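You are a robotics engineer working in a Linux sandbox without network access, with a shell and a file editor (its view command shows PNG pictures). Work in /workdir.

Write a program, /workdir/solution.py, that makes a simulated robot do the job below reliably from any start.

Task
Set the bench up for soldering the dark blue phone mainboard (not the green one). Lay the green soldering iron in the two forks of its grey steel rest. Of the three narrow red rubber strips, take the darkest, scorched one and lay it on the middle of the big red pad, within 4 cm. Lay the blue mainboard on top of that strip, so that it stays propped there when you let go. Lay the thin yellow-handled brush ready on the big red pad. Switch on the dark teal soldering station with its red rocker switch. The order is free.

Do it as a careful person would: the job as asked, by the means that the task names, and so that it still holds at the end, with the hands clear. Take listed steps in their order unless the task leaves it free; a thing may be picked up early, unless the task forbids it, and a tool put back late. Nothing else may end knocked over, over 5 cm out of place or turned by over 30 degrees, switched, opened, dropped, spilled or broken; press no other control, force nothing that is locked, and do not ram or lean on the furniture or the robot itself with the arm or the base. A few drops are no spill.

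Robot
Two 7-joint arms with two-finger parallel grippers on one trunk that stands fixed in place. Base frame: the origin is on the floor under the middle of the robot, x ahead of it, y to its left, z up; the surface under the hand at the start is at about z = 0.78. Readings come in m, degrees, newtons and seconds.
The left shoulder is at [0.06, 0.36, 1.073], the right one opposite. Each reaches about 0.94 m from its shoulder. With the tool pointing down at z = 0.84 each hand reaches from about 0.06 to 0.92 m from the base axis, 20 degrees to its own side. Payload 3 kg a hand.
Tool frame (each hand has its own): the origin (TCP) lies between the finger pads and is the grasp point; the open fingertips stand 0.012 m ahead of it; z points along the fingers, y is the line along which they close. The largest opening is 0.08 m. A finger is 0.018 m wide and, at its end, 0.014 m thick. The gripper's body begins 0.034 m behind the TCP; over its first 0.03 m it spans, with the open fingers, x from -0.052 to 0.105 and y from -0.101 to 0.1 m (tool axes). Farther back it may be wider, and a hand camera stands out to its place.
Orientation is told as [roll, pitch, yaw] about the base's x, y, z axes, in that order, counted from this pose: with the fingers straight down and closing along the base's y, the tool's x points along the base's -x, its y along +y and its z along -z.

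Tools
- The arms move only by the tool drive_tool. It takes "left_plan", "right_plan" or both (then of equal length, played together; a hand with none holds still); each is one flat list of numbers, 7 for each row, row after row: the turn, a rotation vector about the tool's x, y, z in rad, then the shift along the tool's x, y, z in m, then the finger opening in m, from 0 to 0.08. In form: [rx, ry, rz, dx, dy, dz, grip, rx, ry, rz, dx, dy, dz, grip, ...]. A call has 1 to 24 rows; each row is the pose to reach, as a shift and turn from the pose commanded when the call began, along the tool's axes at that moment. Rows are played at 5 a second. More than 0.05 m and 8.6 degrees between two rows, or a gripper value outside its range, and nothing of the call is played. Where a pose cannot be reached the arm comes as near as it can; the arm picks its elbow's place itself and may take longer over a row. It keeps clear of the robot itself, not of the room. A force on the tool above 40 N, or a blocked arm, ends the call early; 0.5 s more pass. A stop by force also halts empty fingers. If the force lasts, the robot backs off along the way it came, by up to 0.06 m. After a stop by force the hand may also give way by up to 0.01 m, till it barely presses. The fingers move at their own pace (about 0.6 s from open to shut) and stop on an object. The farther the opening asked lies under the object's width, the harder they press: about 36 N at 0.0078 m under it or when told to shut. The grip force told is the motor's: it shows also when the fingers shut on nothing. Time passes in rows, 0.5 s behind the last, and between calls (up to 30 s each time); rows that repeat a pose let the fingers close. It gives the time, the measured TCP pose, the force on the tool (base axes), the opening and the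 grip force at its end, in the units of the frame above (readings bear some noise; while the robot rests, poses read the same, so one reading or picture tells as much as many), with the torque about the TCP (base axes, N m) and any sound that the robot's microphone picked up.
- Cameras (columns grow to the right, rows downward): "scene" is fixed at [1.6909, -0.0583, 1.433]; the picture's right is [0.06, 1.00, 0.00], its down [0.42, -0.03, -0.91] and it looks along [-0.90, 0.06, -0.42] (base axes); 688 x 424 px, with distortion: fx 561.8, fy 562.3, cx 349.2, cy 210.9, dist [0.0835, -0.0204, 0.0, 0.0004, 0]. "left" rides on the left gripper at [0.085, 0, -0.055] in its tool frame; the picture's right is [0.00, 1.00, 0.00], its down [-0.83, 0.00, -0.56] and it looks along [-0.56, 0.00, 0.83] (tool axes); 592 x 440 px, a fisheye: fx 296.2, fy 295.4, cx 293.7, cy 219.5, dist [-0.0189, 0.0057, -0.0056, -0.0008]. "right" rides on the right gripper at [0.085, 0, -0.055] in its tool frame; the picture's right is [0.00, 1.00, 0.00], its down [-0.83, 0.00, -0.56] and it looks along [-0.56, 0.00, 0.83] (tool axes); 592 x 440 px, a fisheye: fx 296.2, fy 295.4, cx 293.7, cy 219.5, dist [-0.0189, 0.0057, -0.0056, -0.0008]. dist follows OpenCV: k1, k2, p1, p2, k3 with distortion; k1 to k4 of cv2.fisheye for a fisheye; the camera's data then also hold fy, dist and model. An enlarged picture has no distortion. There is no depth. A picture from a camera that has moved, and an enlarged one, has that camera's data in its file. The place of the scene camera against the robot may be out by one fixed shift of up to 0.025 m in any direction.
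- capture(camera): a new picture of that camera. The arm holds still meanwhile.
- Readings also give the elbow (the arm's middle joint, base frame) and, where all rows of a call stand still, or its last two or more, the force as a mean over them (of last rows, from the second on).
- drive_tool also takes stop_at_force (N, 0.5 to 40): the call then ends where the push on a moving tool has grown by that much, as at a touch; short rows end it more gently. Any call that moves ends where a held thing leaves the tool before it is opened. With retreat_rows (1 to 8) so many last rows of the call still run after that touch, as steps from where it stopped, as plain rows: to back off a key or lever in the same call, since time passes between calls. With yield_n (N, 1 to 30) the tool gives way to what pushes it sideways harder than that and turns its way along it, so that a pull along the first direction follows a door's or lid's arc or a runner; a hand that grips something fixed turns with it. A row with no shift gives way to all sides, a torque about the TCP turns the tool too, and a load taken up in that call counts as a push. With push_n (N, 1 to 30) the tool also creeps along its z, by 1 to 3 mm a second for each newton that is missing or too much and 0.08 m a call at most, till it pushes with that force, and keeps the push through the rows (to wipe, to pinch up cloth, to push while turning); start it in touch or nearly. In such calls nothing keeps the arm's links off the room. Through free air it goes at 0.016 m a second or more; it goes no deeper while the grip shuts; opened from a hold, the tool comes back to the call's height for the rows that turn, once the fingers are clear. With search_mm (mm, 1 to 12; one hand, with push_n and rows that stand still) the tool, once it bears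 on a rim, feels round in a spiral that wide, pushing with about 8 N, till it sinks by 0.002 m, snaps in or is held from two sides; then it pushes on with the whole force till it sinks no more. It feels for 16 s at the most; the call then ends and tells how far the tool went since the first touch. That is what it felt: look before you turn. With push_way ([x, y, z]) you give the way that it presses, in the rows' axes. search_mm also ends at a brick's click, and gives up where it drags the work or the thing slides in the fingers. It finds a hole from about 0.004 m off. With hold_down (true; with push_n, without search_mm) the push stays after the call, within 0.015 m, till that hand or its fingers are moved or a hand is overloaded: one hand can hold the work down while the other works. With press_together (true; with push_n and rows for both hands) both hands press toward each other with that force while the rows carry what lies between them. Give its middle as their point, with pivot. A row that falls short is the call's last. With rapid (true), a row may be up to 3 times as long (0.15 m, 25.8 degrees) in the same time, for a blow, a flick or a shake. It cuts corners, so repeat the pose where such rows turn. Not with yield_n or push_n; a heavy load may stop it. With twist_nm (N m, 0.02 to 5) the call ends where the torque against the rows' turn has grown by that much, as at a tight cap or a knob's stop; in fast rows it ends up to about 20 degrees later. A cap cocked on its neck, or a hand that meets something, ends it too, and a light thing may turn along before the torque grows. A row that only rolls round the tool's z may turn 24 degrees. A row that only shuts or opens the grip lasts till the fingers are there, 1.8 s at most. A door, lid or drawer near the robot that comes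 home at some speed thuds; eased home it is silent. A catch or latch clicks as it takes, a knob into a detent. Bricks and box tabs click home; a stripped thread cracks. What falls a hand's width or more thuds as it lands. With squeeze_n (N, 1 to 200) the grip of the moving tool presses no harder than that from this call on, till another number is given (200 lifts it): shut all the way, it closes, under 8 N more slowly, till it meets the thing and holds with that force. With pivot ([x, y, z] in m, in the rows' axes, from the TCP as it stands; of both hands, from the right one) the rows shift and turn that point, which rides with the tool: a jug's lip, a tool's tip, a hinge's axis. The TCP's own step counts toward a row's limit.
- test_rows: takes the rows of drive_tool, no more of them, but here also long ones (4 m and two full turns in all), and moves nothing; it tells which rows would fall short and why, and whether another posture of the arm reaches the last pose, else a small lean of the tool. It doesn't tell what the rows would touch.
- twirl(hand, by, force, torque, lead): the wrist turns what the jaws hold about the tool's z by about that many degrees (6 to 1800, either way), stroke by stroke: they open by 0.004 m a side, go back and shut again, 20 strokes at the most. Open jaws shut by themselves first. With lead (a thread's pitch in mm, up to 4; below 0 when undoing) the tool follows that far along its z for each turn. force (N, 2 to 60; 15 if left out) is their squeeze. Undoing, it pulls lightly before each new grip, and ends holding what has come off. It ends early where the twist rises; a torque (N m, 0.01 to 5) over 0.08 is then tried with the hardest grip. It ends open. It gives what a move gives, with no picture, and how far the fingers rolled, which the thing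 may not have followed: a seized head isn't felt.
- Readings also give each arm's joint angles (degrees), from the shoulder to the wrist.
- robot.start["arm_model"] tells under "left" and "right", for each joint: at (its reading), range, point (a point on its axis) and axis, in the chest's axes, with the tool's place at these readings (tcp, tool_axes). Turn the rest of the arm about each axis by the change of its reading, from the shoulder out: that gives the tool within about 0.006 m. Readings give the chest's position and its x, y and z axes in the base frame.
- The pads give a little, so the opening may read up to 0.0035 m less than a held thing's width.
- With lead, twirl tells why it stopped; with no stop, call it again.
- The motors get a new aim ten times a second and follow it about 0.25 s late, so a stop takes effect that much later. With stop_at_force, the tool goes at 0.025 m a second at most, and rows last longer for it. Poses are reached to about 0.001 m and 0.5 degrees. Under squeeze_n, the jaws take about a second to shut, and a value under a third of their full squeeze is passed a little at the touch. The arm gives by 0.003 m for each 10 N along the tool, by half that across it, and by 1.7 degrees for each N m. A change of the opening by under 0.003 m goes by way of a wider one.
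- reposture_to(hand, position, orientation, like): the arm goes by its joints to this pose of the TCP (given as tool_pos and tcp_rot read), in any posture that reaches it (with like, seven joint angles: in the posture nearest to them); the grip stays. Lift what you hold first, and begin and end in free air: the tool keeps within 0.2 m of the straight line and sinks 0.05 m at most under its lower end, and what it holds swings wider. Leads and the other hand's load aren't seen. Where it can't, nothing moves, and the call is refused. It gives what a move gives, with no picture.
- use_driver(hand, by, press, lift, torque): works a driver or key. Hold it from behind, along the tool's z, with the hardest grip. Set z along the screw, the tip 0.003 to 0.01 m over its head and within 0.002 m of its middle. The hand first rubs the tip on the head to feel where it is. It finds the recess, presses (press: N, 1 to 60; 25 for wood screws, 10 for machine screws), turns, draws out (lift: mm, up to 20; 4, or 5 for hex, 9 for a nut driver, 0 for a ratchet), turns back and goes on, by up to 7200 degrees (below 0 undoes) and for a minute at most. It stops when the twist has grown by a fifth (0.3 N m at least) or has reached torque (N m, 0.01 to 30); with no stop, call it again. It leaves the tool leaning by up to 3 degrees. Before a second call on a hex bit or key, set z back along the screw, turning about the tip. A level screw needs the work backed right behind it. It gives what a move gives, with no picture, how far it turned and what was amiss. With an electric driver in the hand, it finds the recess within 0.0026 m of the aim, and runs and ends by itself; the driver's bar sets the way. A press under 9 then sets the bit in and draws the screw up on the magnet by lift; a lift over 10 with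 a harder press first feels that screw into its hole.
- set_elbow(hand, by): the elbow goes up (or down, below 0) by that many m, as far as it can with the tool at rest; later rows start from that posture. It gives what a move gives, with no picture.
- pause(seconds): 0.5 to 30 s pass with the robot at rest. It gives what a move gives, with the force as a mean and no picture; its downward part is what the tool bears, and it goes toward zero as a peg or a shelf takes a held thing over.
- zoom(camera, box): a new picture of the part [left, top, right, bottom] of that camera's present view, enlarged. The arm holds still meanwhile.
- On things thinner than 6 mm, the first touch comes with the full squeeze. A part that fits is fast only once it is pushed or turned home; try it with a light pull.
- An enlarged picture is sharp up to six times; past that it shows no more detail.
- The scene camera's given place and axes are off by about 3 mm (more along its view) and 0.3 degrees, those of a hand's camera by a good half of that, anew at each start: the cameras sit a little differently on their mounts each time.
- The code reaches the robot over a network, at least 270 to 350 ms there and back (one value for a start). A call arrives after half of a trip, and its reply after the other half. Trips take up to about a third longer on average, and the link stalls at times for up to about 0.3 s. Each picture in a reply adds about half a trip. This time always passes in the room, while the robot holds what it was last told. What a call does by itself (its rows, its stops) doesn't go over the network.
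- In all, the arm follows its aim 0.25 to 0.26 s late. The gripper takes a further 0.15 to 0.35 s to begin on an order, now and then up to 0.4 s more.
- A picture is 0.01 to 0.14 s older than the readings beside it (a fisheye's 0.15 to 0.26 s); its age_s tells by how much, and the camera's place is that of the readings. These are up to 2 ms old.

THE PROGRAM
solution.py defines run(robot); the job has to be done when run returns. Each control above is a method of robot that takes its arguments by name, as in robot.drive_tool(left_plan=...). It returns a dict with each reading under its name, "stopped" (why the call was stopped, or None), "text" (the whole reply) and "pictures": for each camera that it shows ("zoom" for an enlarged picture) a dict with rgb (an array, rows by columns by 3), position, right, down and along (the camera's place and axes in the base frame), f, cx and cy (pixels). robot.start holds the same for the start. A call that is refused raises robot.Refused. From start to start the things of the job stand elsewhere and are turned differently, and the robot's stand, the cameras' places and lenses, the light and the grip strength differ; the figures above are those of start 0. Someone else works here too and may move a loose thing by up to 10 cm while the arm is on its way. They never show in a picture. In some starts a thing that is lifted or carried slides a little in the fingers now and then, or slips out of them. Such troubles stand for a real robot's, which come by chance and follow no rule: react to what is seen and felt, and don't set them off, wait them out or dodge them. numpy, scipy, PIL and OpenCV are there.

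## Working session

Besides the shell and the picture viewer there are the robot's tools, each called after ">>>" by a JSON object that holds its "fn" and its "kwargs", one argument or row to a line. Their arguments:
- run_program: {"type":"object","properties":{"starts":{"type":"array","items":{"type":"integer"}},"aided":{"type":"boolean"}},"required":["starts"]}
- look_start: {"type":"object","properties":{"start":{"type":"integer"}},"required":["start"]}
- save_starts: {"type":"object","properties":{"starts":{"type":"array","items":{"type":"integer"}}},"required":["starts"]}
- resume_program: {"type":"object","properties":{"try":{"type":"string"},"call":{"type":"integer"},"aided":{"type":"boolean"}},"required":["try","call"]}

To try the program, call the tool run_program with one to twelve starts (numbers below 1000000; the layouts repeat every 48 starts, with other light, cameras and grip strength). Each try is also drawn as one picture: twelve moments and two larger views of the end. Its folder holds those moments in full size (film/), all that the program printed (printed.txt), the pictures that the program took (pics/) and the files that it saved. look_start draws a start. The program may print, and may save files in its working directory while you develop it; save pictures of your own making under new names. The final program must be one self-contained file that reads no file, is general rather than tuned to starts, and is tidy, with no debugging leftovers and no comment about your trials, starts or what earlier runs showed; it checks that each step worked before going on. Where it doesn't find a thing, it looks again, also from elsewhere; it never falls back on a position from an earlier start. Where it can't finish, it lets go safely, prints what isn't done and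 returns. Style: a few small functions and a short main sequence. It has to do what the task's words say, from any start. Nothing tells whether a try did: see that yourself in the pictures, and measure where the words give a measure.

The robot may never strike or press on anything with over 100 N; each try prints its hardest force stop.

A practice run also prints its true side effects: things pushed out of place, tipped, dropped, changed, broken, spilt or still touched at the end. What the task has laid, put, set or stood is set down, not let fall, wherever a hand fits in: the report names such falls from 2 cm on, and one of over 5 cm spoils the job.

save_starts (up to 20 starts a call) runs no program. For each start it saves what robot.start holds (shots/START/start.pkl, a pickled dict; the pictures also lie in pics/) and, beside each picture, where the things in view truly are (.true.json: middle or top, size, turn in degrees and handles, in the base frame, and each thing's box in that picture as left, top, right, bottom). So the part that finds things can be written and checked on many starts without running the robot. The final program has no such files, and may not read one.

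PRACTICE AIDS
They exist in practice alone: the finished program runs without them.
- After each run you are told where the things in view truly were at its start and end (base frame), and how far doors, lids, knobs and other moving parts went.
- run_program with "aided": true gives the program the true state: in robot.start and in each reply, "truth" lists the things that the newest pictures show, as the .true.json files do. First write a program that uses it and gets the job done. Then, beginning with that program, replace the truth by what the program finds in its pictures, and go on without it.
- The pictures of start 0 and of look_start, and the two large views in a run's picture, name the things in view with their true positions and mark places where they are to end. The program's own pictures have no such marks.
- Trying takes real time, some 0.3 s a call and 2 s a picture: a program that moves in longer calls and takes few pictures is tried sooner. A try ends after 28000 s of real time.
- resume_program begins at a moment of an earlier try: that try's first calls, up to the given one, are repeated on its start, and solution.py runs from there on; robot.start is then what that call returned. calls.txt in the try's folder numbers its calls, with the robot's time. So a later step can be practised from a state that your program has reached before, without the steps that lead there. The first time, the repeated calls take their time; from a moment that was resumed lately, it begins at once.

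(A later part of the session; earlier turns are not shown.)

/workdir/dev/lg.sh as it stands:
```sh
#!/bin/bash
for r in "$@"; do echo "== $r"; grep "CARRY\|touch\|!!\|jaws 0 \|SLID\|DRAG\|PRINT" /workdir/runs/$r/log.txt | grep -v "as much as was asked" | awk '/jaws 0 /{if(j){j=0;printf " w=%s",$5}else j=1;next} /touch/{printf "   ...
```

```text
truly, parts that move: soldering station switch turns from -12 (shut) to 12 (open) degrees: -12 at the start, -12 to 12 on the way, 12 at the end; temperature dial turns from 0 (shut) to 240 (open) degrees: 120 at the start, 120 to 120 on the way, 120 at the end; fan rotor turns from 0 (shut) to 360 (open) degrees: -0 at the start, -0 to -0 on the way, -0 at the end; charger switch turns from -12 (shut) to 12 (open) degrees: -12 at the start, -12 to -12 on the way, -12 at the end; curing box lid turns from 0 (shut) to 100 (open) degrees: -0 at the start, -0 to -0 on the way, -0 at the end; right mat lid turns from 0 (shut) to 130 (open) degrees: -0 at the start, -0 to -0 on the way, -0 at the end; middle mat lid turns from 0 (shut) to 130 (open) degrees: -0 at the start, -0 to -0 on the way, -0 at the end; curing box button slides from 0 (shut) to 2 (open) mm: -0 at the start, -0 to -0 on the way, -0 at the end
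brush_on_pad: stopped in row 9 (left hand): the held thing left the tool; the commanded pose is now the measured one
The bench is set up.

start 100: the program ran to its end; ended at 390 s after 152 calls; force stops 0; side effects: none; picture: runs/030_start100/film.png
truly, at the start (base frame, m): soldering iron middle [0.321, -0.047, 0.795], turned -101.0 degrees; iron rest top [0.347, -0.205, 0.804], turned -90.0 degrees; scorched rubber block middle [0.409, 0.145, 0.787], turned 0.0 degrees; red soldering pad middle [0.372, 0.02, 0.785], turned -92.0 degrees; blue phone mainboard middle [0.376, 0.08, 0.79], turned -4.0 degrees; yellow flux brush middle [0.645, 0.3, 0.784], turned -88.0 degrees; soldering station switch middle [0.606, -0.168, 0.83], turned to -12.0 degrees (shut -12.0, open 12.0); solder mask jar lid middle [0.71, 0.185, 0.805], turned -90.0 degrees; flux jar lid middle [0.6, 0.14, 0.801], turned -90.0 degrees; board brush middle [0.591, 0.289, 0.786], turned -82.0 degrees; solder mask jar middle [0.71, 0.185, 0.793], turned -90.0 degrees; flux jar middle [0.6, 0.14, 0.791], turned -90.0 degrees; red mask brush middle [0.672, 0.3, 0.784], turned -88.0 degrees; charger switch middle [0.54, 0.525, 0.987], turned to -12.0 degrees (shut -12.0, open 12.0); alcohol dispenser middle [0.72, 0.39, 0.822], turned -85.0 degrees; steel screw tray middle [0.75, 0.29, 0.786], turned -86.0 degrees
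truly, at the end (base frame, m): soldering iron middle [0.342, -0.191, 0.811], turned -91.0 degrees; iron rest top [0.347, -0.205, 0.804], turned -90.0 degrees; scorched rubber block middle [0.351, 0.039, 0.792], turned 30.0 degrees; red soldering pad middle [0.372, 0.02, 0.785], turned -92.0 degrees; blue phone mainboard middle [0.353, 0.039, 0.798], turned -150.0 degrees; yellow flux brush middle [0.375, 0.112, 0.792], turned -2.0 degrees; soldering station switch middle [0.606, -0.168, 0.83], turned to 11.8 degrees (shut -12.0, open 12.0); long rubber block middle [0.417, 0.175, 0.787], turned 0.0 degrees; white ear tip middle [0.482, 0.102, 0.789], turned -87.0 degrees; earbud cell middle [0.475, 0.104, 0.785], turned -101.0 degrees; tan supply lead middle [0.415, 0.328, 0.845]; taped sensor middle [0.475, 0.092, 0.785], turned -94.0 degrees; white earbud middle [0.47, 0.069, 0.791], turned -102.0 degrees; white supply lead middle [0.401, 0.33, 0.844]; camera bracket middle [0.506, 0.15, 0.784], turned -92.0 degrees; loudspeaker module middle [0.396, 0.246, 0.785], turned -28.0 degrees
truly, parts that move: soldering station switch turns from -12 (shut) to 12 (open) degrees: -12 at the start, -12 to 11.8 on the way, 11.8 at the end; charger switch turns from -12 (shut) to 12 (open) degrees: -12 at the start, -12 to -12 on the way, -12 at the end; temperature dial turns from 0 (shut) to 240 (open) degrees: 120 at the start, 120 to 120 on the way, 120 at the end; middle mat lid turns from 0 (shut) to 130 (open) degrees: -0 at the start, -0 to -0 on the way, -0 at the end; right mat lid turns from 0 (shut) to 130 (open) degrees: -0 at the start, -0 to -0 on the way, -0 at the end; left mat lid turns from 0 (shut) to 130 (open) degrees: -0 at the start, -0 to -0 on the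 way, -0 at the end; curing box lid turns from 0 (shut) to 100 (open) degrees: -0 at the start, -0 to -0 on the way, -0 at the end; tweezers arm turns from 0 (shut) to 5 (open) degrees: -0 at the start, -0 to -0 on the way, -0 at the end
The bench is set up.

start 101: the program ran to its end; ended at 422 s after 159 calls; force stops 0; side effects: none; picture: runs/030_start101/film.png
truly, at the start (base frame, m): soldering iron middle [0.371, -0.047, 0.795], turned -101.0 degrees; iron rest top [0.397, -0.205, 0.804], turned -90.0 degrees; scorched rubber block middle [0.459, 0.145, 0.787], turned 0.0 degrees; red soldering pad middle [0.422, 0.02, 0.785], turned -92.0 degrees; blue phone mainboard middle [0.413, 0.099, 0.79], turned 153.0 degrees; yellow flux brush middle [0.909, 0.301, 0.784], turned 129.0 degrees; soldering station switch middle [0.656, -0.168, 0.83], turned to -12.0 degrees (shut -12.0, open 12.0); charger switch middle [0.59, 0.525, 0.987], turned to -12.0 degrees (shut -12.0, open 12.0); tan supply lead middle [0.465, 0.328, 0.845]; white supply lead middle [0.451, 0.33, 0.844]; beige supply lead middle [0.459, 0.338, 0.84]; red supply lead middle [0.438, 0.34, 0.832]; board brush middle [0.641, 0.289, 0.786], turned -82.0 degrees; black jack adapter middle [0.542, 0.264, 0.783], turned -98.0 degrees; fan rotor middle [0.635, -0.43, 0.847], turned to -0.0 degrees (shut 0.0, open 360.0); long blue pry tool middle [0.602, 0.372, 0.784], turned -102.0 degrees
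truly, at the end (base frame, m): soldering iron middle [0.395, -0.191, 0.811], turned -92.0 degrees; iron rest top [0.397, -0.205, 0.804], turned -90.0 degrees; scorched rubber block middle [0.391, 0.009, 0.792], turned 89.0 degrees; red soldering pad middle [0.422, 0.02, 0.785], turned -92.0 degrees; blue phone mainboard middle [0.391, 0.01, 0.798], turned -92.0 degrees; yellow flux brush middle [0.432, 0.108, 0.792], turned 178.0 degrees; soldering station switch middle [0.656, -0.168, 0.83], turned to 11.9 degrees (shut -12.0, open 12.0); white earbud middle [0.52, 0.069, 0.791], turned -102.0 degrees; white ear tip middle [0.532, 0.102, 0.789], turned -87.0 degrees; earbud cell middle [0.525, 0.104, 0.785], turned -101.0 degrees; taped sensor middle [0.525, 0.092, 0.785], turned -94.0 degrees; earpiece speaker middle [0.507, 0.056, 0.789], turned -66.0 degrees; plastic pry stick middle [0.527, 0.043, 0.79], turned -28.0 degrees; large shield can middle [0.555, 0.108, 0.784], turned -75.0 degrees; long rubber block middle [0.467, 0.175, 0.787], turned 0.0 degrees; square lithium cell middle [0.553, 0.068, 0.785], turned -70.0 degrees
truly, parts that move: soldering station switch turns from -12 (shut) to 12 (open) degrees: -12 at the start, -12 to 12 on the way, 11.9 at the end; charger switch turns from -12 (shut) to 12 (open) degrees: -12 at the start, -12 to -12 on the way, -12 at the end; fan rotor turns from 0 (shut) to 360 (open) degrees: -0 at the start, -0 to -0 on the way, -0 at the end; temperature dial turns from 0 (shut) to 240 (open) degrees: 120 at the start, 120 to 120 on the way, 120 at the end; tweezers arm turns from 0 (shut) to 5 (open) degrees: -0 at the start, -0 to -0 on the way, -0 at the end; middle mat lid turns from 0 (shut) to 130 (open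) degrees: -0 at the start, -0 to -0 on the way, -0 at the end; curing box lid turns from 0 (shut) to 100 (open) degrees: -0 at the start, -0 to -0 on the way, -0 at the end; right mat lid turns from 0 (shut) to 130 (open) degrees: -0 at the start, -0 to -0 on the way, -0 at the end
The bench is set up.

start 104: the program ran to its end; ended at 535 s after 205 calls; force stops 0; side effects: none; picture: runs/030_start104/film.png
truly, at the start (base frame, m): soldering iron middle [0.371, -0.097, 0.795], turned -101.0 degrees; iron rest top [0.397, -0.255, 0.804], turned -90.0 degrees; scorched rubber block middle [0.459, 0.095, 0.787], turned 0.0 degrees; red soldering pad middle [0.422, -0.03, 0.785], turned -92.0 degrees; blue phone mainboard middle [0.432, 0.05, 0.79], turned 20.0 degrees; yellow flux brush middle [0.695, 0.25, 0.784], turned -88.0 degrees; soldering station switch middle [0.656, -0.218, 0.83], turned to -12.0 degrees (shut -12.0, open 12.0); tan supply lead middle [0.465, 0.278, 0.845]; white supply lead middle [0.451, 0.28, 0.844]; beige supply lead middle [0.459, 0.288, 0.84]; red supply lead middle [0.438, 0.29, 0.832]; broken display piece middle [0.548, 0.175, 0.781], turned 0.0 degrees; flux jar lid middle [0.65, 0.09, 0.801], turned -90.0 degrees; camera bracket middle [0.556, 0.101, 0.784], turned -92.0 degrees; black jack adapter middle [0.542, 0.214, 0.783], turned -98.0 degrees; long rubber block middle [0.467, 0.125, 0.787], turned 0.0 degrees
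truly, at the end (base frame, m): soldering iron middle [0.394, -0.241, 0.811], turned -90.0 degrees; iron rest top [0.397, -0.255, 0.804], turned -90.0 degrees; scorched rubber block middle [0.391, -0.04, 0.792], turned 89.0 degrees; red soldering pad middle [0.422, -0.03, 0.785], turned -92.0 degrees; blue phone mainboard middle [0.391, -0.04, 0.798], turned -92.0 degrees; yellow flux brush middle [0.425, 0.049, 0.792], turned -12.0 degrees; soldering station switch middle [0.656, -0.218, 0.83], turned to 12.0 degrees (shut -12.0, open 12.0); white earbud middle [0.52, 0.019, 0.791], turned -102.0 degrees; white ear tip middle [0.532, 0.052, 0.789], turned -87.0 degrees; earpiece speaker middle [0.507, 0.006, 0.789], turned -66.0 degrees; earbud cell middle [0.525, 0.054, 0.785], turned -101.0 degrees; taped sensor middle [0.525, 0.042, 0.785], turned -94.0 degrees; plastic pry stick middle [0.527, -0.007, 0.79], turned -28.0 degrees; square lithium cell middle [0.553, 0.018, 0.785], turned -70.0 degrees; large shield can middle [0.555, 0.059, 0.784], turned -75.0 degrees; long rubber block middle [0.467, 0.125, 0.787], turned 0.0 degrees
truly, parts that move: soldering station switch turns from -12 (shut) to 12 (open) degrees: -12 at the start, -12 to 12 on the way, 12 at the end; tweezers arm turns from 0 (shut) to 5 (open) degrees: -0 at the start, -0 to -0 on the way, -0 at the end; temperature dial turns from 0 (shut) to 240 (open) degrees: 120 at the start, 120 to 120 on the way, 120 at the end; left mat lid turns from 0 (shut) to 130 (open) degrees: -0 at the start, -0 to -0 on the way, -0 at the end; middle mat lid turns from 0 (shut) to 130 (open) degrees: -0 at the start, -0 to -0 on the way, -0 at the end; right mat lid turns from 0 (shut) to 130 (open) degrees: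 -0 at the start, -0 to -0 on the way, -0 at the end; charger switch turns from -12 (shut) to 12 (open) degrees: -12 at the start, -12 to -12 on the way, -12 at the end; earbud case lid turns from 0 (shut) to 105 (open) degrees: -0 at the start, -0 to -0 on the way, -0 at the end
strip_on_pad: stopped in row 7 (left hand): the held thing left the tool; the commanded pose is now the measured one
brush_on_pad: stopped in row 13 (left hand): the held thing left the tool; the commanded pose is now the measured one
The bench is set up.

start 105: the program ran to its end; ended at 396 s after 147 calls; force stops 0; side effects: none; picture: runs/030_start105/film.png
truly, at the start (base frame, m): soldering iron middle [0.321, -0.047, 0.795], turned -101.0 degrees; iron rest top [0.347, -0.205, 0.804], turned -90.0 degrees; scorched rubber block middle [0.409, 0.145, 0.787], turned 0.0 degrees; red soldering pad middle [0.372, 0.02, 0.785], turned -92.0 degrees; blue phone mainboard middle [0.402, 0.091, 0.79], turned 31.0 degrees; yellow flux brush middle [0.838, 0.425, 0.784], turned -74.0 degrees; soldering station switch middle [0.606, -0.168, 0.83], turned to -12.0 degrees (shut -12.0, open 12.0); curing box lid middle [0.434, -0.271, 0.815], turned to -0.0 degrees (shut 0.0, open 100.0); charger switch middle [0.54, 0.525, 0.987], turned to -12.0 degrees (shut -12.0, open 12.0); board brush middle [0.591, 0.289, 0.786], turned -82.0 degrees; temperature dial middle [0.614, -0.117, 0.839], turned to 120.0 degrees (shut 0.0, open 240.0); solder mask jar lid middle [0.71, 0.185, 0.805], turned -90.0 degrees; soldering iron cord middle [0.498, -0.223, 0.784]; curing box button middle [0.417, -0.351, 0.811], slid to -0.0 (shut 0.0, open 0.002); red mask brush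 middle [0.672, 0.3, 0.784], turned -88.0 degrees; flux jar lid middle [0.6, 0.14, 0.801], turned -90.0 degrees
truly, at the end (base frame, m): soldering iron middle [0.344, -0.192, 0.811], turned -91.0 degrees; iron rest top [0.347, -0.205, 0.804], turned -90.0 degrees; scorched rubber block middle [0.344, 0.015, 0.792], turned 70.0 degrees; red soldering pad middle [0.372, 0.02, 0.785], turned -92.0 degrees; blue phone mainboard middle [0.344, 0.006, 0.798], turned 159.0 degrees; yellow flux brush middle [0.375, 0.111, 0.792], turned 178.0 degrees; soldering station switch middle [0.606, -0.168, 0.83], turned to 12.0 degrees (shut -12.0, open 12.0); long rubber block middle [0.417, 0.175, 0.787], turned 0.0 degrees; white ear tip middle [0.482, 0.102, 0.789], turned -87.0 degrees; earbud cell middle [0.475, 0.104, 0.785], turned -101.0 degrees; tan supply lead middle [0.415, 0.328, 0.845]; taped sensor middle [0.475, 0.092, 0.785], turned -94.0 degrees; white earbud middle [0.47, 0.069, 0.791], turned -102.0 degrees; white supply lead middle [0.401, 0.33, 0.844]; camera bracket middle [0.506, 0.151, 0.784], turned -92.0 degrees; loudspeaker module middle [0.396, 0.246, 0.785], turned -28.0 degrees
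truly, parts that move: soldering station switch turns from -12 (shut) to 12 (open) degrees: -12 at the start, -12 to 12 on the way, 12 at the end; curing box lid turns from 0 (shut) to 100 (open) degrees: -0 at the start, -0 to -0 on the way, -0 at the end; charger switch turns from -12 (shut) to 12 (open) degrees: -12 at the start, -12 to -12 on the way, -12 at the end; temperature dial turns from 0 (shut) to 240 (open) degrees: 120 at the start, 120 to 120 on the way, 120 at the end; curing box button slides from 0 (shut) to 2 (open) mm: -0 at the start, -0 to -0 on the way, -0 at the end; middle mat lid turns from 0 (shut) to 130 (open) degrees: -0 at the start, -0 to -0 on the way, -0 at the end; right mat lid turns from 0 (shut) to 130 (open) degrees: -0 at the start, -0 to -0 on the way, -0 at the end; left mat lid turns from 0 (shut) to 130 (open) degrees: -0 at the start, -0 to -0 on the way, -0 at the end
board_on_strip: stopped in row 8 (left hand): the held thing left the tool; the commanded pose is now the measured one
The bench is set up.

start 106: the program ran to its end; ended at 373 s after 141 calls; force stops 0; side effects: none; picture: runs/030_start106/film.png
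truly, at the start (base frame, m): soldering iron middle [0.371, -0.097, 0.795], turned -101.0 degrees; iron rest top [0.397, -0.255, 0.804], turned -90.0 degrees; scorched rubber block middle [0.459, 0.095, 0.787], turned 0.0 degrees; red soldering pad middle [0.422, -0.03, 0.785], turned -92.0 degrees; blue phone mainboard middle [0.424, 0.045, 0.79], turned -107.0 degrees; yellow flux brush middle [0.696, 0.166, 0.784], turned -87.0 degrees; soldering station switch middle [0.656, -0.218, 0.83], turned to -12.0 degrees (shut -12.0, open 12.0); curing box lid middle [0.484, -0.321, 0.815], turned to -0.0 degrees (shut 0.0, open 100.0); charger switch middle [0.59, 0.475, 0.987], turned to -12.0 degrees (shut -12.0, open 12.0); temperature dial middle [0.664, -0.167, 0.839], turned to 120.0 degrees (shut 0.0, open 240.0); tan supply lead middle [0.465, 0.278, 0.845]; fan rotor middle [0.635, -0.48, 0.847], turned to -0.0 degrees (shut 0.0, open 360.0); flux jar lid middle [0.65, 0.09, 0.801], turned -90.0 degrees; curing box button middle [0.467, -0.401, 0.811], slid to -0.0 (shut 0.0, open 0.002); white supply lead middle [0.451, 0.28, 0.844]; soldering iron cord middle [0.548, -0.273, 0.784]
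truly, at the end (base frame, m): soldering iron middle [0.397, -0.243, 0.811], turned -91.0 degrees; iron rest top [0.397, -0.255, 0.804], turned -90.0 degrees; scorched rubber block middle [0.393, -0.044, 0.792], turned 70.0 degrees; red soldering pad middle [0.422, -0.03, 0.785], turned -92.0 degrees; blue phone mainboard middle [0.394, -0.051, 0.798], turned 160.0 degrees; yellow flux brush middle [0.429, 0.048, 0.792], turned -12.0 degrees; soldering station switch middle [0.656, -0.218, 0.83], turned to 12.0 degrees (shut -12.0, open 12.0); white earbud middle [0.52, 0.019, 0.791], turned -102.0 degrees; white ear tip middle [0.532, 0.052, 0.789], turned -87.0 degrees; earpiece speaker middle [0.507, 0.006, 0.789], turned -67.0 degrees; earbud cell middle [0.525, 0.054, 0.785], turned -101.0 degrees; taped sensor middle [0.525, 0.042, 0.785], turned -94.0 degrees; plastic pry stick middle [0.527, -0.007, 0.79], turned -28.0 degrees; large shield can middle [0.555, 0.059, 0.784], turned -75.0 degrees; square lithium cell middle [0.553, 0.019, 0.785], turned -70.0 degrees; long rubber block middle [0.467, 0.125, 0.787], turned 0.0 degrees
truly, parts that move: soldering station switch turns from -12 (shut) to 12 (open) degrees: -12 at the start, -12 to 12 on the way, 12 at the end; curing box lid turns from 0 (shut) to 100 (open) degrees: -0 at the start, -0 to -0 on the way, -0 at the end; charger switch turns from -12 (shut) to 12 (open) degrees: -12 at the start, -12 to -12 on the way, -12 at the end; temperature dial turns from 0 (shut) to 240 (open) degrees: 120 at the start, 120 to 120 on the way, 120 at the end; fan rotor turns from 0 (shut) to 360 (open) degrees: -0 at the start, -0 to -0 on the way, -0 at the end; curing box button slides from 0 (shut) to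 2 (open) mm: -0 at the start, -0 to -0 on the way, -0 at the end; heating plate dial turns from 0 (shut) to 240 (open) degrees: 0 at the start, 0 to 0 on the way, 0 at the end; tweezers arm turns from 0 (shut) to 5 (open) degrees: -0 at the start, -0 to -0 on the way, -0 at the end
The bench is set up.
```

```bash
cd /workdir && ls runs | grep 030 && cat dev/make.py && awk 'length>119{print FILENAME": "FNR": "length}' dev/p1_vision.py dev/p2_motion.py dev/p3_steps.py; bash dev/lg.sh 030_start123 030_start99 030_start104 030_start105 030_start73
```

```text
030_start100
030_start101
030_start104
030_start105
030_start106
030_start110
030_start121
030_start123
030_start73
030_start75
030_start98
030_start99
import sys
parts=['p1_vision.py','p2_motion.py','p3_steps.py']+(['p9_debug.py'] if 'dbg' in sys.argv else [])
open('/workdir/solution.py','w').write(''.join(open('/workdir/dev/'+p).read() for p in parts))
== 030_start123
 78.1 #30 CARRY left soldering iron 2.09 ((0.02, 0.0), 0,0.012, 0.011) [0.314, -0.13, 0.8, -102.0, 0.0] [0.347, -0.274, 0.816, -91.0, 0.0] t[0.9,-0.5,0.3] w=0.0104
 96.4 #37 !! [0.3252, -0.178, 0.8436] [0.0, 0.3, -98.4] 0.0007 stopped in row 7 (left hand): the held thing left the tool; the commanded pose is now the measured one Non
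 96.4 #37 PRINT iron_on_rest: stopped in row 7 (left hand): the held thing left the tool; the commanded pose is now the measured one
 110.5 #44 CARRY left soldering iron 2.85 ((0.0, 0.0), 0,0.012, 0.011) [0.317, -0.119, 0.8, -95.0, 0.0] [0.348, -0.255, 0.816, -91.0, 0.0] t[0.5,-0.5,0.3] w=0.0108 t[0.5,-1.2,0.8]
 154.8 #63 CARRY left blue mainboard 1.64 ((0.003, 0.0), 180,0.0437, 0.011) [0.326, 0.056, 0.8, -102.0, 0.0] [0.408, 0.023, 0.8, -72.0, 0.0] t[-0.4,0.6,0.3] w=0.042 t[0.1,0.5,1.2]
 208.7 #83 SLID [0.3571, 0.0935]
 222.8 #89 CARRY left scorched strip 3.13 ((-0.008, 0.0), 180,0.027, 0.014) [0.351, 0.098, 0.8, -182.0, 0.0] [0.344, -0.045, 0.804, -92.0, 0.0] t[0.6,0.6,0.2] w=0.0251 t[-0.1,-0.5,1.5]
 260.1 #103 CARRY left blue mainboard 5.03 ((0.0, 0.0), 180,0.0437, 0.011) [0.41, 0.019, 0.8, -71.0, 0.0] [0.344, -0.039, 0.808, -93.0, 0.0] t[-0.6,0.9,0.2] w=0.0421 t[-0.7,0.6,1.1]
 321.0 #128 CARRY left yellow brush 3.15 ((-0.018, 0.0), 0,0.0071, 0.003) [0.646, 0.268, 0.792, -88.0, 0.0] [0.393, 0.052, 0.8, -172.0, 0.0] t[0.6,0.0,0.5]
 342.0 #133 !! [0.6461, 0.2677, 0.7926] [0.2, -0.2, -88.0] 0.0062 stopped in row 3 (left hand): the held thing left the tool; the commanded pose is now the measured one N
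 342.0 #133 PRINT brush_on_pad: stopped in row 3 (left hand): the held thing left the tool; the commanded pose is now the measured one
 383.8 #154 CARRY left yellow brush 4.56 ((0.042, 0.0), 0, 12, 0, 0.0, 0.0054, 0.003) [0.648, 0.209, 0.794, -88.0, 12.0] [0.416, 0.041, 0.802, -12.0, 12.0] t[-0.4,1.0,0.1] w=0.0049 t[-0.3,0.3,0.3] t[0.7,0.2,0.5
 510.7 #199 PRINT The bench is set up.

== 030_start99
 77.5 #30 CARRY left soldering iron 9.31 ((0.02, 0.0), 0,0.012, 0.011) [0.314, 0.019, 0.8, -101.0, 0.0] [0.347, -0.126, 0.816, -89.0, 0.0] t[0.7,2.0,0.1] w=0.0104 t[-0.4,-0.7,0.2]
 141.2 #53 SLID [0.3582, 0.2452]
 176.0 #67 CARRY right scorched strip 3.53 ((-0.012, 0.0), 0,0.027, 0.014) [0.347, 0.247, 0.8, -2.0, 0.0] [0.338, 0.101, 0.804, 68.0, 0.0] t[1.8,-0.1,0.3] w=0.025 t[1.2,-0.4,6.4] t[-0.2,-0.5,5.5]
 226.6 #85 CARRY right blue mainboard 3.01 ((0.018, 0.0), 0,0.0437, 0.011) [0.395, 0.218, 0.8, 90.0, 0.0] [0.321, 0.11, 0.808, 159.0, 0.0] t[1.0,1.5,0.2] w=0.0422 t[-1.1,-0.5,0.3]
 302.6 #116 CARRY left yellow brush 4.61 ((0.012, 0.0), 0, 0, 30, -0.012, 0.0072, 0.011) [0.838, 0.511, 0.792, -21.0, 0.0] [0.386, 0.208, 0.8, -2.0, 0.0] t[0.3,-0.9,0.5] w=0.0155 w=0.0052
 336.0 #126 !! [0.8354, 0.5089, 0.9224] [-0.1, -0.2, -21.0] 0.0001 stopped in row 9 (left hand): the held thing left the tool; the commanded pose is now the measured one 
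 336.0 #126 PRINT brush_on_pad: stopped in row 9 (left hand): the held thing left the tool; the commanded pose is now the measured one
 378.9 #146 CARRY left yellow brush 2.16 ((0.006, 0.0), 180, 12, 30, 0.0, 0.0076, 0.011) [0.877, 0.491, 0.794, -169.0, 12.0] [0.38, 0.202, 0.802, -172.0, 12.0] t[0.0,-0.6,0.4] w=0.0069 t[0.1,-0.3,0.3] t[1.2,0.8
 473.4 #181 PRINT The bench is set up.

== 030_start104
 75.2 #30 CARRY left soldering iron 11.79 ((0.02, 0.0), 0,0.012, 0.011) [0.364, -0.129, 0.8, -102.0, 0.0] [0.396, -0.274, 0.816, -91.0, 0.0] t[2.0,-0.9,0.2] w=0.0107 t[0.0,-0.5,1.6]
 119.1 #48 CARRY left blue mainboard 5.30 ((0.0, 0.0), 270,0.063, 0.011) [0.432, 0.05, 0.8, -72.0, 0.0] [0.454, 0.025, 0.8, -232.0, 0.0] t[-2.0,-2.0,0.1] w=0.0609
 141.3 #54 !! [0.4355, 0.0438, 0.8229] [0.1, 0.0, -98.4] 0.0411 stopped in row 7 (left hand): the held thing left the tool; the commanded pose is now the measured one Non
 141.3 #54 PRINT strip_on_pad: stopped in row 7 (left hand): the held thing left the tool; the commanded pose is now the measured one
 154.9 #61 DRAG [0.4305, 0.0503] [0.4305, 0.0263] t[-1.6,1.8,-0.5]
 187.1 #70 CARRY left blue mainboard 2.47 ((0.003, 0.0), 0,0.0437, 0.011) [0.438, 0.029, 0.8, 6.0, 0.0] [0.455, 0.021, 0.8, -82.0, 0.0] t[0.9,-0.5,0.2] w=0.042 t[0.1,-0.8,1.0]
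 250.1 #92 SLID [0.4049, 0.0959]
 263.8 #98 CARRY left scorched strip 3.11 ((-0.008, 0.0), 180,0.027, 0.014) [0.398, 0.098, 0.8, -183.0, 0.0] [0.392, -0.045, 0.804, -92.0, 0.0] t[1.8,1.0,0.5] w=0.0255 t[-1.4,-1.4,1.8]
 299.8 #112 CARRY left blue mainboard 3.39 ((0.006, 0.0), 0,0.0437, 0.011) [0.457, 0.019, 0.8, -82.0, 0.0] [0.39, -0.045, 0.808, -93.0, 0.0] t[0.3,0.2,0.2] w=0.0421 t[0.7,-0.8,0.9]
 360.0 #137 CARRY left yellow brush 3.18 ((-0.018, 0.0), 0, 20, 0, 0.0, 0.0071, 0.003) [0.694, 0.269, 0.794, -88.0, 20.0] [0.442, 0.06, 0.802, -182.0, 20.0] t[0.4,-0.5,0.3] w=0.0064
 383.1 #144 !! [0.5972, 0.1881, 0.864] [0.0, 20.0, -124.3] 0.0002 stopped in row 13 (left hand): the held thing left the tool; the commanded pose is now the measured one 
 383.1 #144 PRINT brush_on_pad: stopped in row 13 (left hand): the held thing left the tool; the commanded pose is now the measured one
 416.9 #161 CARRY left yellow brush 1.55 ((0.024, 0.0), 0,0.0063, 0.011) [0.594, 0.217, 0.792, -102.0, 0.0] [0.447, 0.044, 0.8, -12.0, 0.0] t[0.3,1.8,0.6] w=0.0058 t[-0.1,-1.3,0.5] t[-0.6,0.2,0.8]
 534.1 #205 PRINT The bench is set up.

== 030_start105
 79.9 #30 CARRY left soldering iron 4.27 ((0.01, 0.0), 0,0.012, 0.011) [0.316, -0.07, 0.8, -101.0, 0.0] [0.347, -0.214, 0.816, -91.0, 0.0] t[-0.2,0.5,0.0] w=0.0108 t[0.3,-0.8,0.4]
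 141.6 #53 SLID [0.3584, 0.1453]
 150.6 #57 CARRY left scorched strip 3.30 ((0.008, 0.0), 0,0.027, 0.014) [0.353, 0.149, 0.8, -181.0, 0.0] [0.341, 0.008, 0.804, -112.0, 0.0] t[0.0,-0.4,0.3] w=0.0255 t[0.6,0.8,1.4]
 188.2 #71 CARRY left blue mainboard 4.28 ((0.003, 0.0), 180,0.0437, 0.011) [0.405, 0.093, 0.8, -149.0, 0.0] [0.339, 0.009, 0.808, -23.0, 0.0] t[0.4,0.7,0.3] w=0.0421
 207.9 #77 !! [0.3851, 0.0695, 0.8275] [-0.2, 0.1, -112.9] 0.0182 stopped in row 8 (left hand): the held thing left the tool; the commanded pose is now the measured one N
 207.9 #77 PRINT board_on_strip: stopped in row 8 (left hand): the held thing left the tool; the commanded pose is now the measured one
 222.3 #84 CARRY left blue mainboard 4.51 ((0.003, 0.0), 0,0.0437, 0.011) [0.403, 0.091, 0.8, 39.0, 0.0] [0.339, 0.009, 0.808, -202.0, 0.0] t[0.5,0.9,0.2] w=0.0418 t[-0.0,0.3,1.1]
 293.5 #113 CARRY left yellow brush 4.72 ((0.018, 0.0), 0, 12, -45, 0.0, 0.0068, 0.011) [0.844, 0.409, 0.794, -119.0, 12.0] [0.358, 0.114, 0.802, -182.0, 12.0] t[-0.3,-0.4,0.4] w=0.0062 t[-0.2,-0.7,0.6] t[0.5,-
 395.4 #147 PRINT The bench is set up.

== 030_start73
 80.6 #30 CARRY left soldering iron 4.83 ((0.005, 0.0), 0,0.012, 0.011) [0.318, -0.064, 0.8, -101.0, 0.0] [0.347, -0.21, 0.816, -91.0, 0.0] t[1.2,-0.8,0.1] w=0.0108 t[-0.4,-0.2,0.5]
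 129.8 #50 CARRY left blue mainboard 1.75 ((0.003, 0.0), 0,0.0437, 0.011) [0.334, 0.082, 0.8, -169.0, 0.0] [0.339, -0.049, 0.8, -202.0, 0.0] t[0.2,0.1,0.6] w=0.042 t[-0.8,0.7,0.5]
 197.7 #72 SLID [0.3587, 0.1465]
 212.2 #78 CARRY left scorched strip 3.57 ((0.012, 0.0), 0,0.027, 0.014) [0.348, 0.15, 0.8, -181.0, 0.0] [0.341, 0.034, 0.804, -152.0, 0.0] t[0.4,-1.2,0.1] w=0.0253 t[0.3,-0.2,1.5]
 251.1 #92 CARRY left blue mainboard 5.59 ((0.006, 0.0), 0,0.0437, 0.011) [0.337, -0.046, 0.8, -203.0, 0.0] [0.347, 0.037, 0.808, -151.0, 0.0] t[-1.4,0.3,0.0] w=0.0419 t[-0.1,0.1,1.1]
 321.9 #120 CARRY left yellow brush 7.40 ((0.024, 0.0), 0, 0, 0, 0.024, 0.0063, 0.011) [0.844, 0.459, 0.792, -76.0, 0.0] [0.352, 0.111, 0.8, -182.0, 0.0] t[0.6,-0.3,7.0]
 344.8 #125 PRINT brush_on_pad: a finger came down on something at the yellow brush
 387.9 #144 CARRY left yellow brush 3.67 ((0.024, 0.0), 0, 12, 30, -0.012, 0.0063, 0.011) [0.816, 0.387, 0.794, -48.0, 12.0] [0.399, 0.113, 0.802, -2.0, 12.0] t[0.3,0.1,0.4] w=0.0063 t[0.0,-0.2,0.3] t[0.5,-0.4,
 538.3 #192 PRINT The bench is set up.
```

View /workdir/runs/030_start73/film.png

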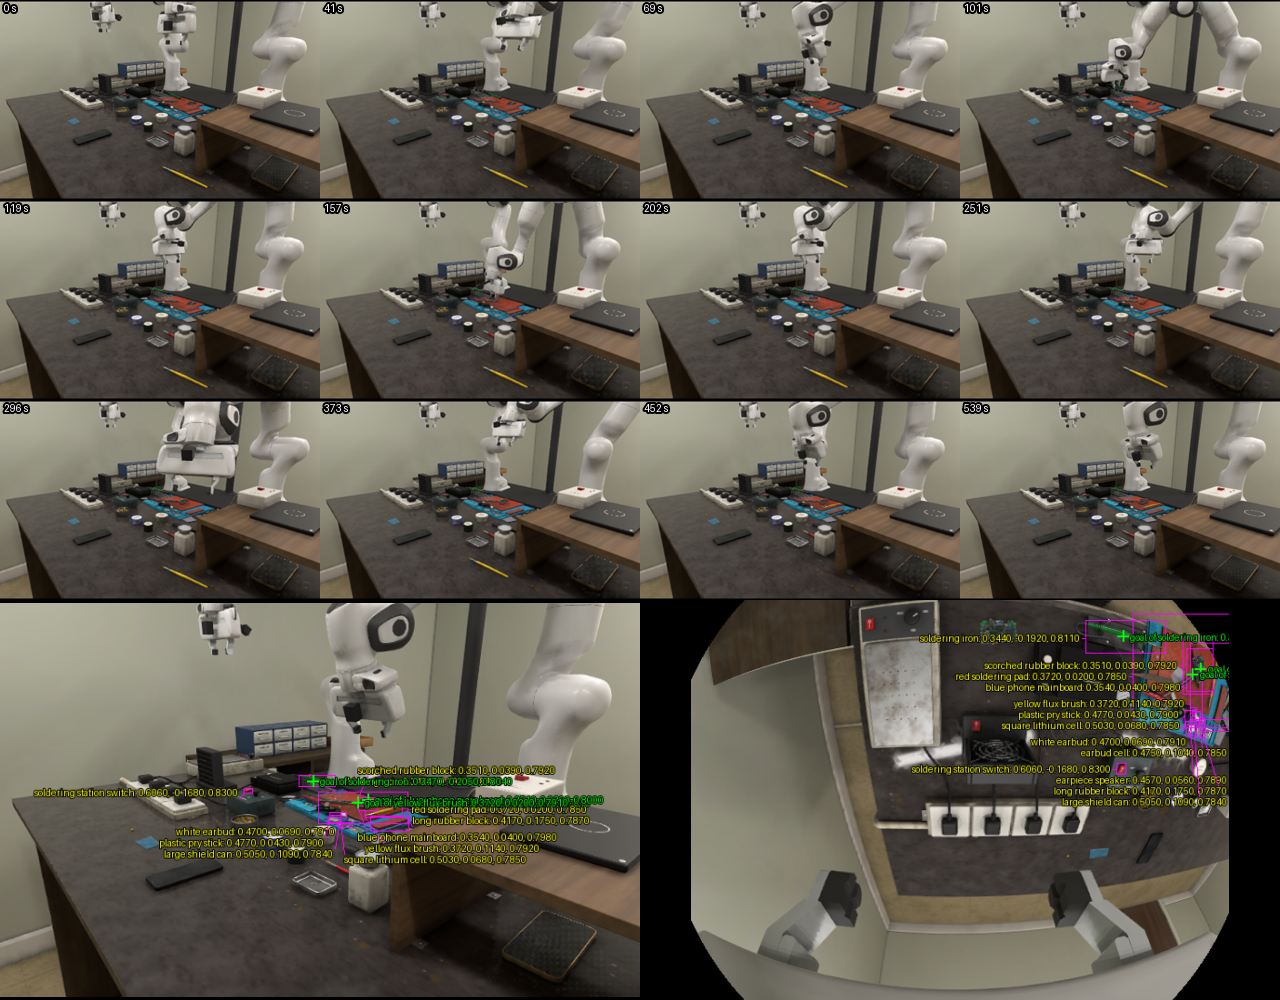

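```bash
cd /workdir && python dev/make.py && wc -l solution.py && grep -n "open(\|pickle\|truth\|dbg\|_time" solution.py; python -m pyflakes solution.py 2>&1 | head; python -c "import solution" && grep -n "# -----" solution.py && cp solution.py dev/final_v1.py
```

```text
1006 solution.py
python3.13: No module named pyflakes
32:# ---------------------------------------------------------------- what the things look like
109:# ---------------------------------------------------------------- seeing
324:# ---------------------------------------------------------------- moving
556:# ---------------------------------------------------------------- handling
846:# ---------------------------------------------------------------- the steps
```

>>> {"fn": "run_program", "kwargs": {
  "starts": [36,37,38,39,40,41,42,43,44,45,46,47]
}}

```text
start 36: the program ran to its end; ended at 379 s after 139 calls; force stops 0; side effects: none; picture: runs/031_start36/film.png
truly, at the start (base frame, m): soldering iron middle [0.321, -0.047, 0.795], turned -101.0 degrees; iron rest top [0.347, -0.205, 0.804], turned -90.0 degrees; scorched rubber block middle [0.409, 0.145, 0.787], turned 0.0 degrees; red soldering pad middle [0.372, 0.02, 0.785], turned -92.0 degrees; blue phone mainboard middle [0.4, 0.077, 0.79], turned -58.0 degrees; yellow flux brush middle [0.645, 0.3, 0.784], turned -88.0 degrees; soldering station switch middle [0.606, -0.168, 0.83], turned to -12.0 degrees (shut -12.0, open 12.0); temperature dial middle [0.614, -0.117, 0.839], turned to 120.0 degrees (shut 0.0, open 240.0); flux jar lid middle [0.6, 0.14, 0.801], turned -90.0 degrees; soldering station plug middle [0.757, -0.245, 0.81], turned -90.0 degrees; soldering station cord middle [0.674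, -0.231, 0.799]; flux jar middle [0.6, 0.14, 0.791], turned -90.0 degrees; solder mask jar lid middle [0.71, 0.185, 0.805], turned -90.0 degrees; soldering station middle [0.62, -0.135, 0.804], turned -90.0 degrees; curing box plug middle [0.757, -0.335, 0.81], turned -90.0 degrees; board brush middle [0.591, 0.289, 0.786], turned -82.0 degrees
truly, at the end (base frame, m): soldering iron middle [0.342, -0.193, 0.811], turned -88.0 degrees; iron rest top [0.347, -0.205, 0.804], turned -90.0 degrees; scorched rubber block middle [0.343, 0.007, 0.792], turned 99.0 degrees; red soldering pad middle [0.372, 0.02, 0.785], turned -92.0 degrees; blue phone mainboard middle [0.342, 0.011, 0.798], turned 10.0 degrees; yellow flux brush middle [0.372, 0.097, 0.792], turned -172.0 degrees; soldering station switch middle [0.606, -0.168, 0.83], turned to 11.9 degrees (shut -12.0, open 12.0); tiny screw middle [0.427, 0.008, 0.789], turned -120.0 degrees; opened neckband module middle [0.478, 0.016, 0.791], turned -57.0 degrees; tweezers arm middle [0.411, -0.027, 0.793], turned to -0.0 degrees (shut 0.0, open 5.0); curved tweezers middle [0.413, -0.018, 0.792], turned -55.0 degrees; key flex strip middle [0.408, 0.003, 0.788], turned -42.0 degrees; small lithium cell middle [0.441, -0.031, 0.79], turned -140.0 degrees; earpiece speaker middle [0.457, 0.056, 0.789], turned -67.0 degrees; plastic pry stick middle [0.477, 0.043, 0.79], turned -28.0 degrees; white earbud middle [0.47, 0.069, 0.791], turned -102.0 degrees
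truly, parts that move: soldering station switch turns from -12 (shut) to 12 (open) degrees: -12 at the start, -12 to 11.9 on the way, 11.9 at the end; temperature dial turns from 0 (shut) to 240 (open) degrees: 120 at the start, 120 to 120 on the way, 120 at the end; charger switch turns from -12 (shut) to 12 (open) degrees: -12 at the start, -12 to -12 on the way, -12 at the end; middle mat lid turns from 0 (shut) to 130 (open) degrees: -0 at the start, -0 to -0 on the way, -0 at the end; right mat lid turns from 0 (shut) to 130 (open) degrees: -0 at the start, -0 to -0 on the way, -0 at the end; left mat lid turns from 0 (shut) to 130 (open) degrees: -0 at the start, -0 to -0 on the way, -0 at the end; curing box lid turns from 0 (shut) to 100 (open) degrees: -0 at the start, -0 to -0 on the way, -0 at the end; tweezers arm turns from 0 (shut) to 5 (open) degrees: -0 at the start, -0 to -0 on the way, -0 at the end
The bench is set up.

start 37: the program ran to its end; ended at 373 s after 142 calls; force stops 0; side effects: none; picture: runs/031_start37/film.png
truly, at the start (base frame, m): soldering iron middle [0.371, -0.047, 0.795], turned -101.0 degrees; iron rest top [0.397, -0.205, 0.804], turned -90.0 degrees; scorched rubber block middle [0.459, 0.145, 0.787], turned 0.0 degrees; red soldering pad middle [0.422, 0.02, 0.785], turned -92.0 degrees; blue phone mainboard middle [0.468, 0.093, 0.79], turned -3.0 degrees; yellow flux brush middle [0.695, 0.3, 0.784], turned -88.0 degrees; soldering station switch middle [0.656, -0.168, 0.83], turned to -12.0 degrees (shut -12.0, open 12.0); charger switch middle [0.59, 0.525, 0.987], turned to -12.0 degrees (shut -12.0, open 12.0); board brush middle [0.641, 0.289, 0.786], turned -82.0 degrees;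 flux jar lid middle [0.65, 0.14, 0.801], turned -90.0 degrees; solder mask jar lid middle [0.76, 0.185, 0.805], turned -90.0 degrees; tan supply lead middle [0.465, 0.328, 0.845]; flux jar middle [0.65, 0.14, 0.791], turned -90.0 degrees; red mask brush middle [0.722, 0.3, 0.784], turned -88.0 degrees; broken display piece middle [0.548, 0.225, 0.781], turned 0.0 degrees; black jack adapter middle [0.542, 0.264, 0.783], turned -98.0 degrees
truly, at the end (base frame, m): soldering iron middle [0.394, -0.191, 0.811], turned -89.0 degrees; iron rest top [0.397, -0.206, 0.804], turned -90.0 degrees; scorched rubber block middle [0.395, 0.028, 0.792], turned -80.0 degrees; red soldering pad middle [0.422, 0.02, 0.785], turned -92.0 degrees; blue phone mainboard middle [0.391, 0.034, 0.798], turned 100.0 degrees; yellow flux brush middle [0.424, 0.099, 0.792], turned -171.0 degrees; soldering station switch middle [0.656, -0.168, 0.83], turned to 11.9 degrees (shut -12.0, open 12.0); white earbud middle [0.52, 0.069, 0.791], turned -102.0 degrees; white ear tip middle [0.532, 0.102, 0.789], turned -87.0 degrees; earpiece speaker middle [0.507, 0.056, 0.789], turned -66.0 degrees; earbud cell middle [0.525, 0.104, 0.785], turned -100.0 degrees; taped sensor middle [0.525, 0.092, 0.785], turned -94.0 degrees; plastic pry stick middle [0.527, 0.043, 0.79], turned -28.0 degrees; silicone work mat middle [0.464, 0.034, 0.784], turned -92.0 degrees; long rubber block middle [0.467, 0.175, 0.787], turned 0.0 degrees; square lithium cell middle [0.553, 0.068, 0.785], turned -70.0 degrees
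truly, parts that move: soldering station switch turns from -12 (shut) to 12 (open) degrees: -12 at the start, -12 to 12 on the way, 11.9 at the end; charger switch turns from -12 (shut) to 12 (open) degrees: -12 at the start, -12 to -12 on the way, -12 at the end; temperature dial turns from 0 (shut) to 240 (open) degrees: 120 at the start, 120 to 120 on the way, 120 at the end; middle mat lid turns from 0 (shut) to 130 (open) degrees: -0 at the start, -0 to -0 on the way, -0 at the end; right mat lid turns from 0 (shut) to 130 (open) degrees: -0 at the start, -0 to -0 on the way, -0 at the end; tweezers arm turns from 0 (shut) to 5 (open) degrees: -0 at the start, -0 to -0 on the way, -0 at the end; left mat lid turns from 0 (shut) to 130 (open) degrees: -0 at the start, -0 to -0 on the way, -0 at the end; curing box lid turns from 0 (shut) to 100 (open) degrees: -0 at the start, -0 to -0 on the way, -0 at the end
The bench is set up.

start 38: the program ran to its end; ended at 478 s after 175 calls; force stops 0; side effects: none; picture: runs/031_start38/film.png
truly, at the start (base frame, m): soldering iron middle [0.321, 0.003, 0.795], turned -101.0 degrees; iron rest top [0.347, -0.155, 0.804], turned -90.0 degrees; scorched rubber block middle [0.409, 0.195, 0.787], turned 0.0 degrees; red soldering pad middle [0.372, 0.07, 0.785], turned -92.0 degrees; blue phone mainboard middle [0.385, 0.142, 0.79], turned -14.0 degrees; yellow flux brush middle [0.816, 0.44, 0.784], turned -42.0 degrees; soldering station switch middle [0.606, -0.118, 0.83], turned to -12.0 degrees (shut -12.0, open 12.0); tan supply lead middle [0.415, 0.378, 0.845]; white supply lead middle [0.401, 0.38, 0.844]; beige supply lead middle [0.409, 0.388, 0.84]; red supply lead middle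 [0.388, 0.39, 0.832]; long rubber block middle [0.417, 0.225, 0.787], turned 0.0 degrees; broken display piece middle [0.498, 0.275, 0.781], turned 0.0 degrees; camera bracket middle [0.506, 0.201, 0.784], turned -92.0 degrees; black jack adapter middle [0.492, 0.314, 0.783], turned -98.0 degrees; earbud cell middle [0.475, 0.154, 0.785], turned -101.0 degrees
truly, at the end (base frame, m): soldering iron middle [0.344, -0.143, 0.811], turned -92.0 degrees; iron rest top [0.347, -0.155, 0.804], turned -90.0 degrees; scorched rubber block middle [0.348, 0.061, 0.792], turned 101.0 degrees; red soldering pad middle [0.372, 0.07, 0.785], turned -92.0 degrees; blue phone mainboard middle [0.347, 0.059, 0.798], turned -170.0 degrees; yellow flux brush middle [0.375, 0.156, 0.792], turned -2.0 degrees; soldering station switch middle [0.606, -0.118, 0.83], turned to 12.0 degrees (shut -12.0, open 12.0); long rubber block middle [0.417, 0.225, 0.787], turned 0.0 degrees; white ear tip middle [0.482, 0.152, 0.789], turned -87.0 degrees; earbud cell middle [0.476, 0.154, 0.785], turned -100.0 degrees; taped sensor middle [0.475, 0.142, 0.785], turned -94.0 degrees; white earbud middle [0.47, 0.119, 0.791], turned -102.0 degrees; camera bracket middle [0.506, 0.2, 0.784], turned -92.0 degrees; earpiece speaker middle [0.457, 0.106, 0.789], turned -67.0 degrees; tan supply lead middle [0.415, 0.378, 0.845]; large shield can middle [0.505, 0.159, 0.784], turned -75.0 degrees
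truly, parts that move: soldering station switch turns from -12 (shut) to 12 (open) degrees: -12 at the start, -12 to 12 on the way, 12 at the end; temperature dial turns from 0 (shut) to 240 (open) degrees: 120 at the start, 120 to 120 on the way, 120 at the end; right mat lid turns from 0 (shut) to 130 (open) degrees: -0 at the start, -0 to -0 on the way, -0 at the end; middle mat lid turns from 0 (shut) to 130 (open) degrees: -0 at the start, -0 to -0 on the way, -0 at the end; curing box lid turns from 0 (shut) to 100 (open) degrees: -0 at the start, -0 to -0 on the way, -0 at the end; tweezers arm turns from 0 (shut) to 5 (open) degrees: -0 at the start, -0 to -0 on the way, -0 at the end; charger switch turns from -12 (shut) to 12 (open) degrees: -12 at the start, -12 to -12 on the way, -12 at the end; curing box button slides from 0 (shut) to 2 (open) mm: -0 at the start, -0 to -0 on the way, -0 at the end
iron_on_rest: stopped in row 7 (left hand): the held thing left the tool; the commanded pose is now the measured one
strip_on_pad: stopped in row 8 (right hand): the held thing left the tool; the commanded pose is now the measured one
The bench is set up.

start 39: the program ran to its end; ended at 381 s after 142 calls; force stops 0; side effects: none; picture: runs/031_start39/film.png
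truly, at the start (base frame, m): soldering iron middle [0.271, -0.097, 0.795], turned -101.0 degrees; iron rest top [0.297, -0.255, 0.804], turned -90.0 degrees; scorched rubber block middle [0.359, 0.095, 0.787], turned 0.0 degrees; red soldering pad middle [0.322, -0.03, 0.785], turned -92.0 degrees; blue phone mainboard middle [0.352, 0.031, 0.79], turned 172.0 degrees; yellow flux brush middle [0.595, 0.25, 0.784], turned -88.0 degrees; soldering station switch middle [0.556, -0.218, 0.83], turned to -12.0 degrees (shut -12.0, open 12.0); curing box lid middle [0.384, -0.321, 0.815], turned to -0.0 degrees (shut 0.0, open 100.0); solder mask jar lid middle [0.66, 0.135, 0.805], turned -90.0 degrees; solder mask jar middle [0.66, 0.135, 0.793], turned -90.0 degrees; temperature dial middle [0.564, -0.167, 0.839], turned to 120.0 degrees (shut 0.0, open 240.0); soldering iron cord middle [0.448, -0.273, 0.784]; curing box button middle [0.367, -0.402, 0.811], slid to -0.0 (shut 0.0, open 0.002); UV curing box middle [0.385, -0.339, 0.795], turned -90.0 degrees; fan rotor middle [0.535, -0.48, 0.847], turned to -0.0 degrees (shut 0.0, open 360.0); flux jar lid middle [0.55, 0.09, 0.801], turned -90.0 degrees
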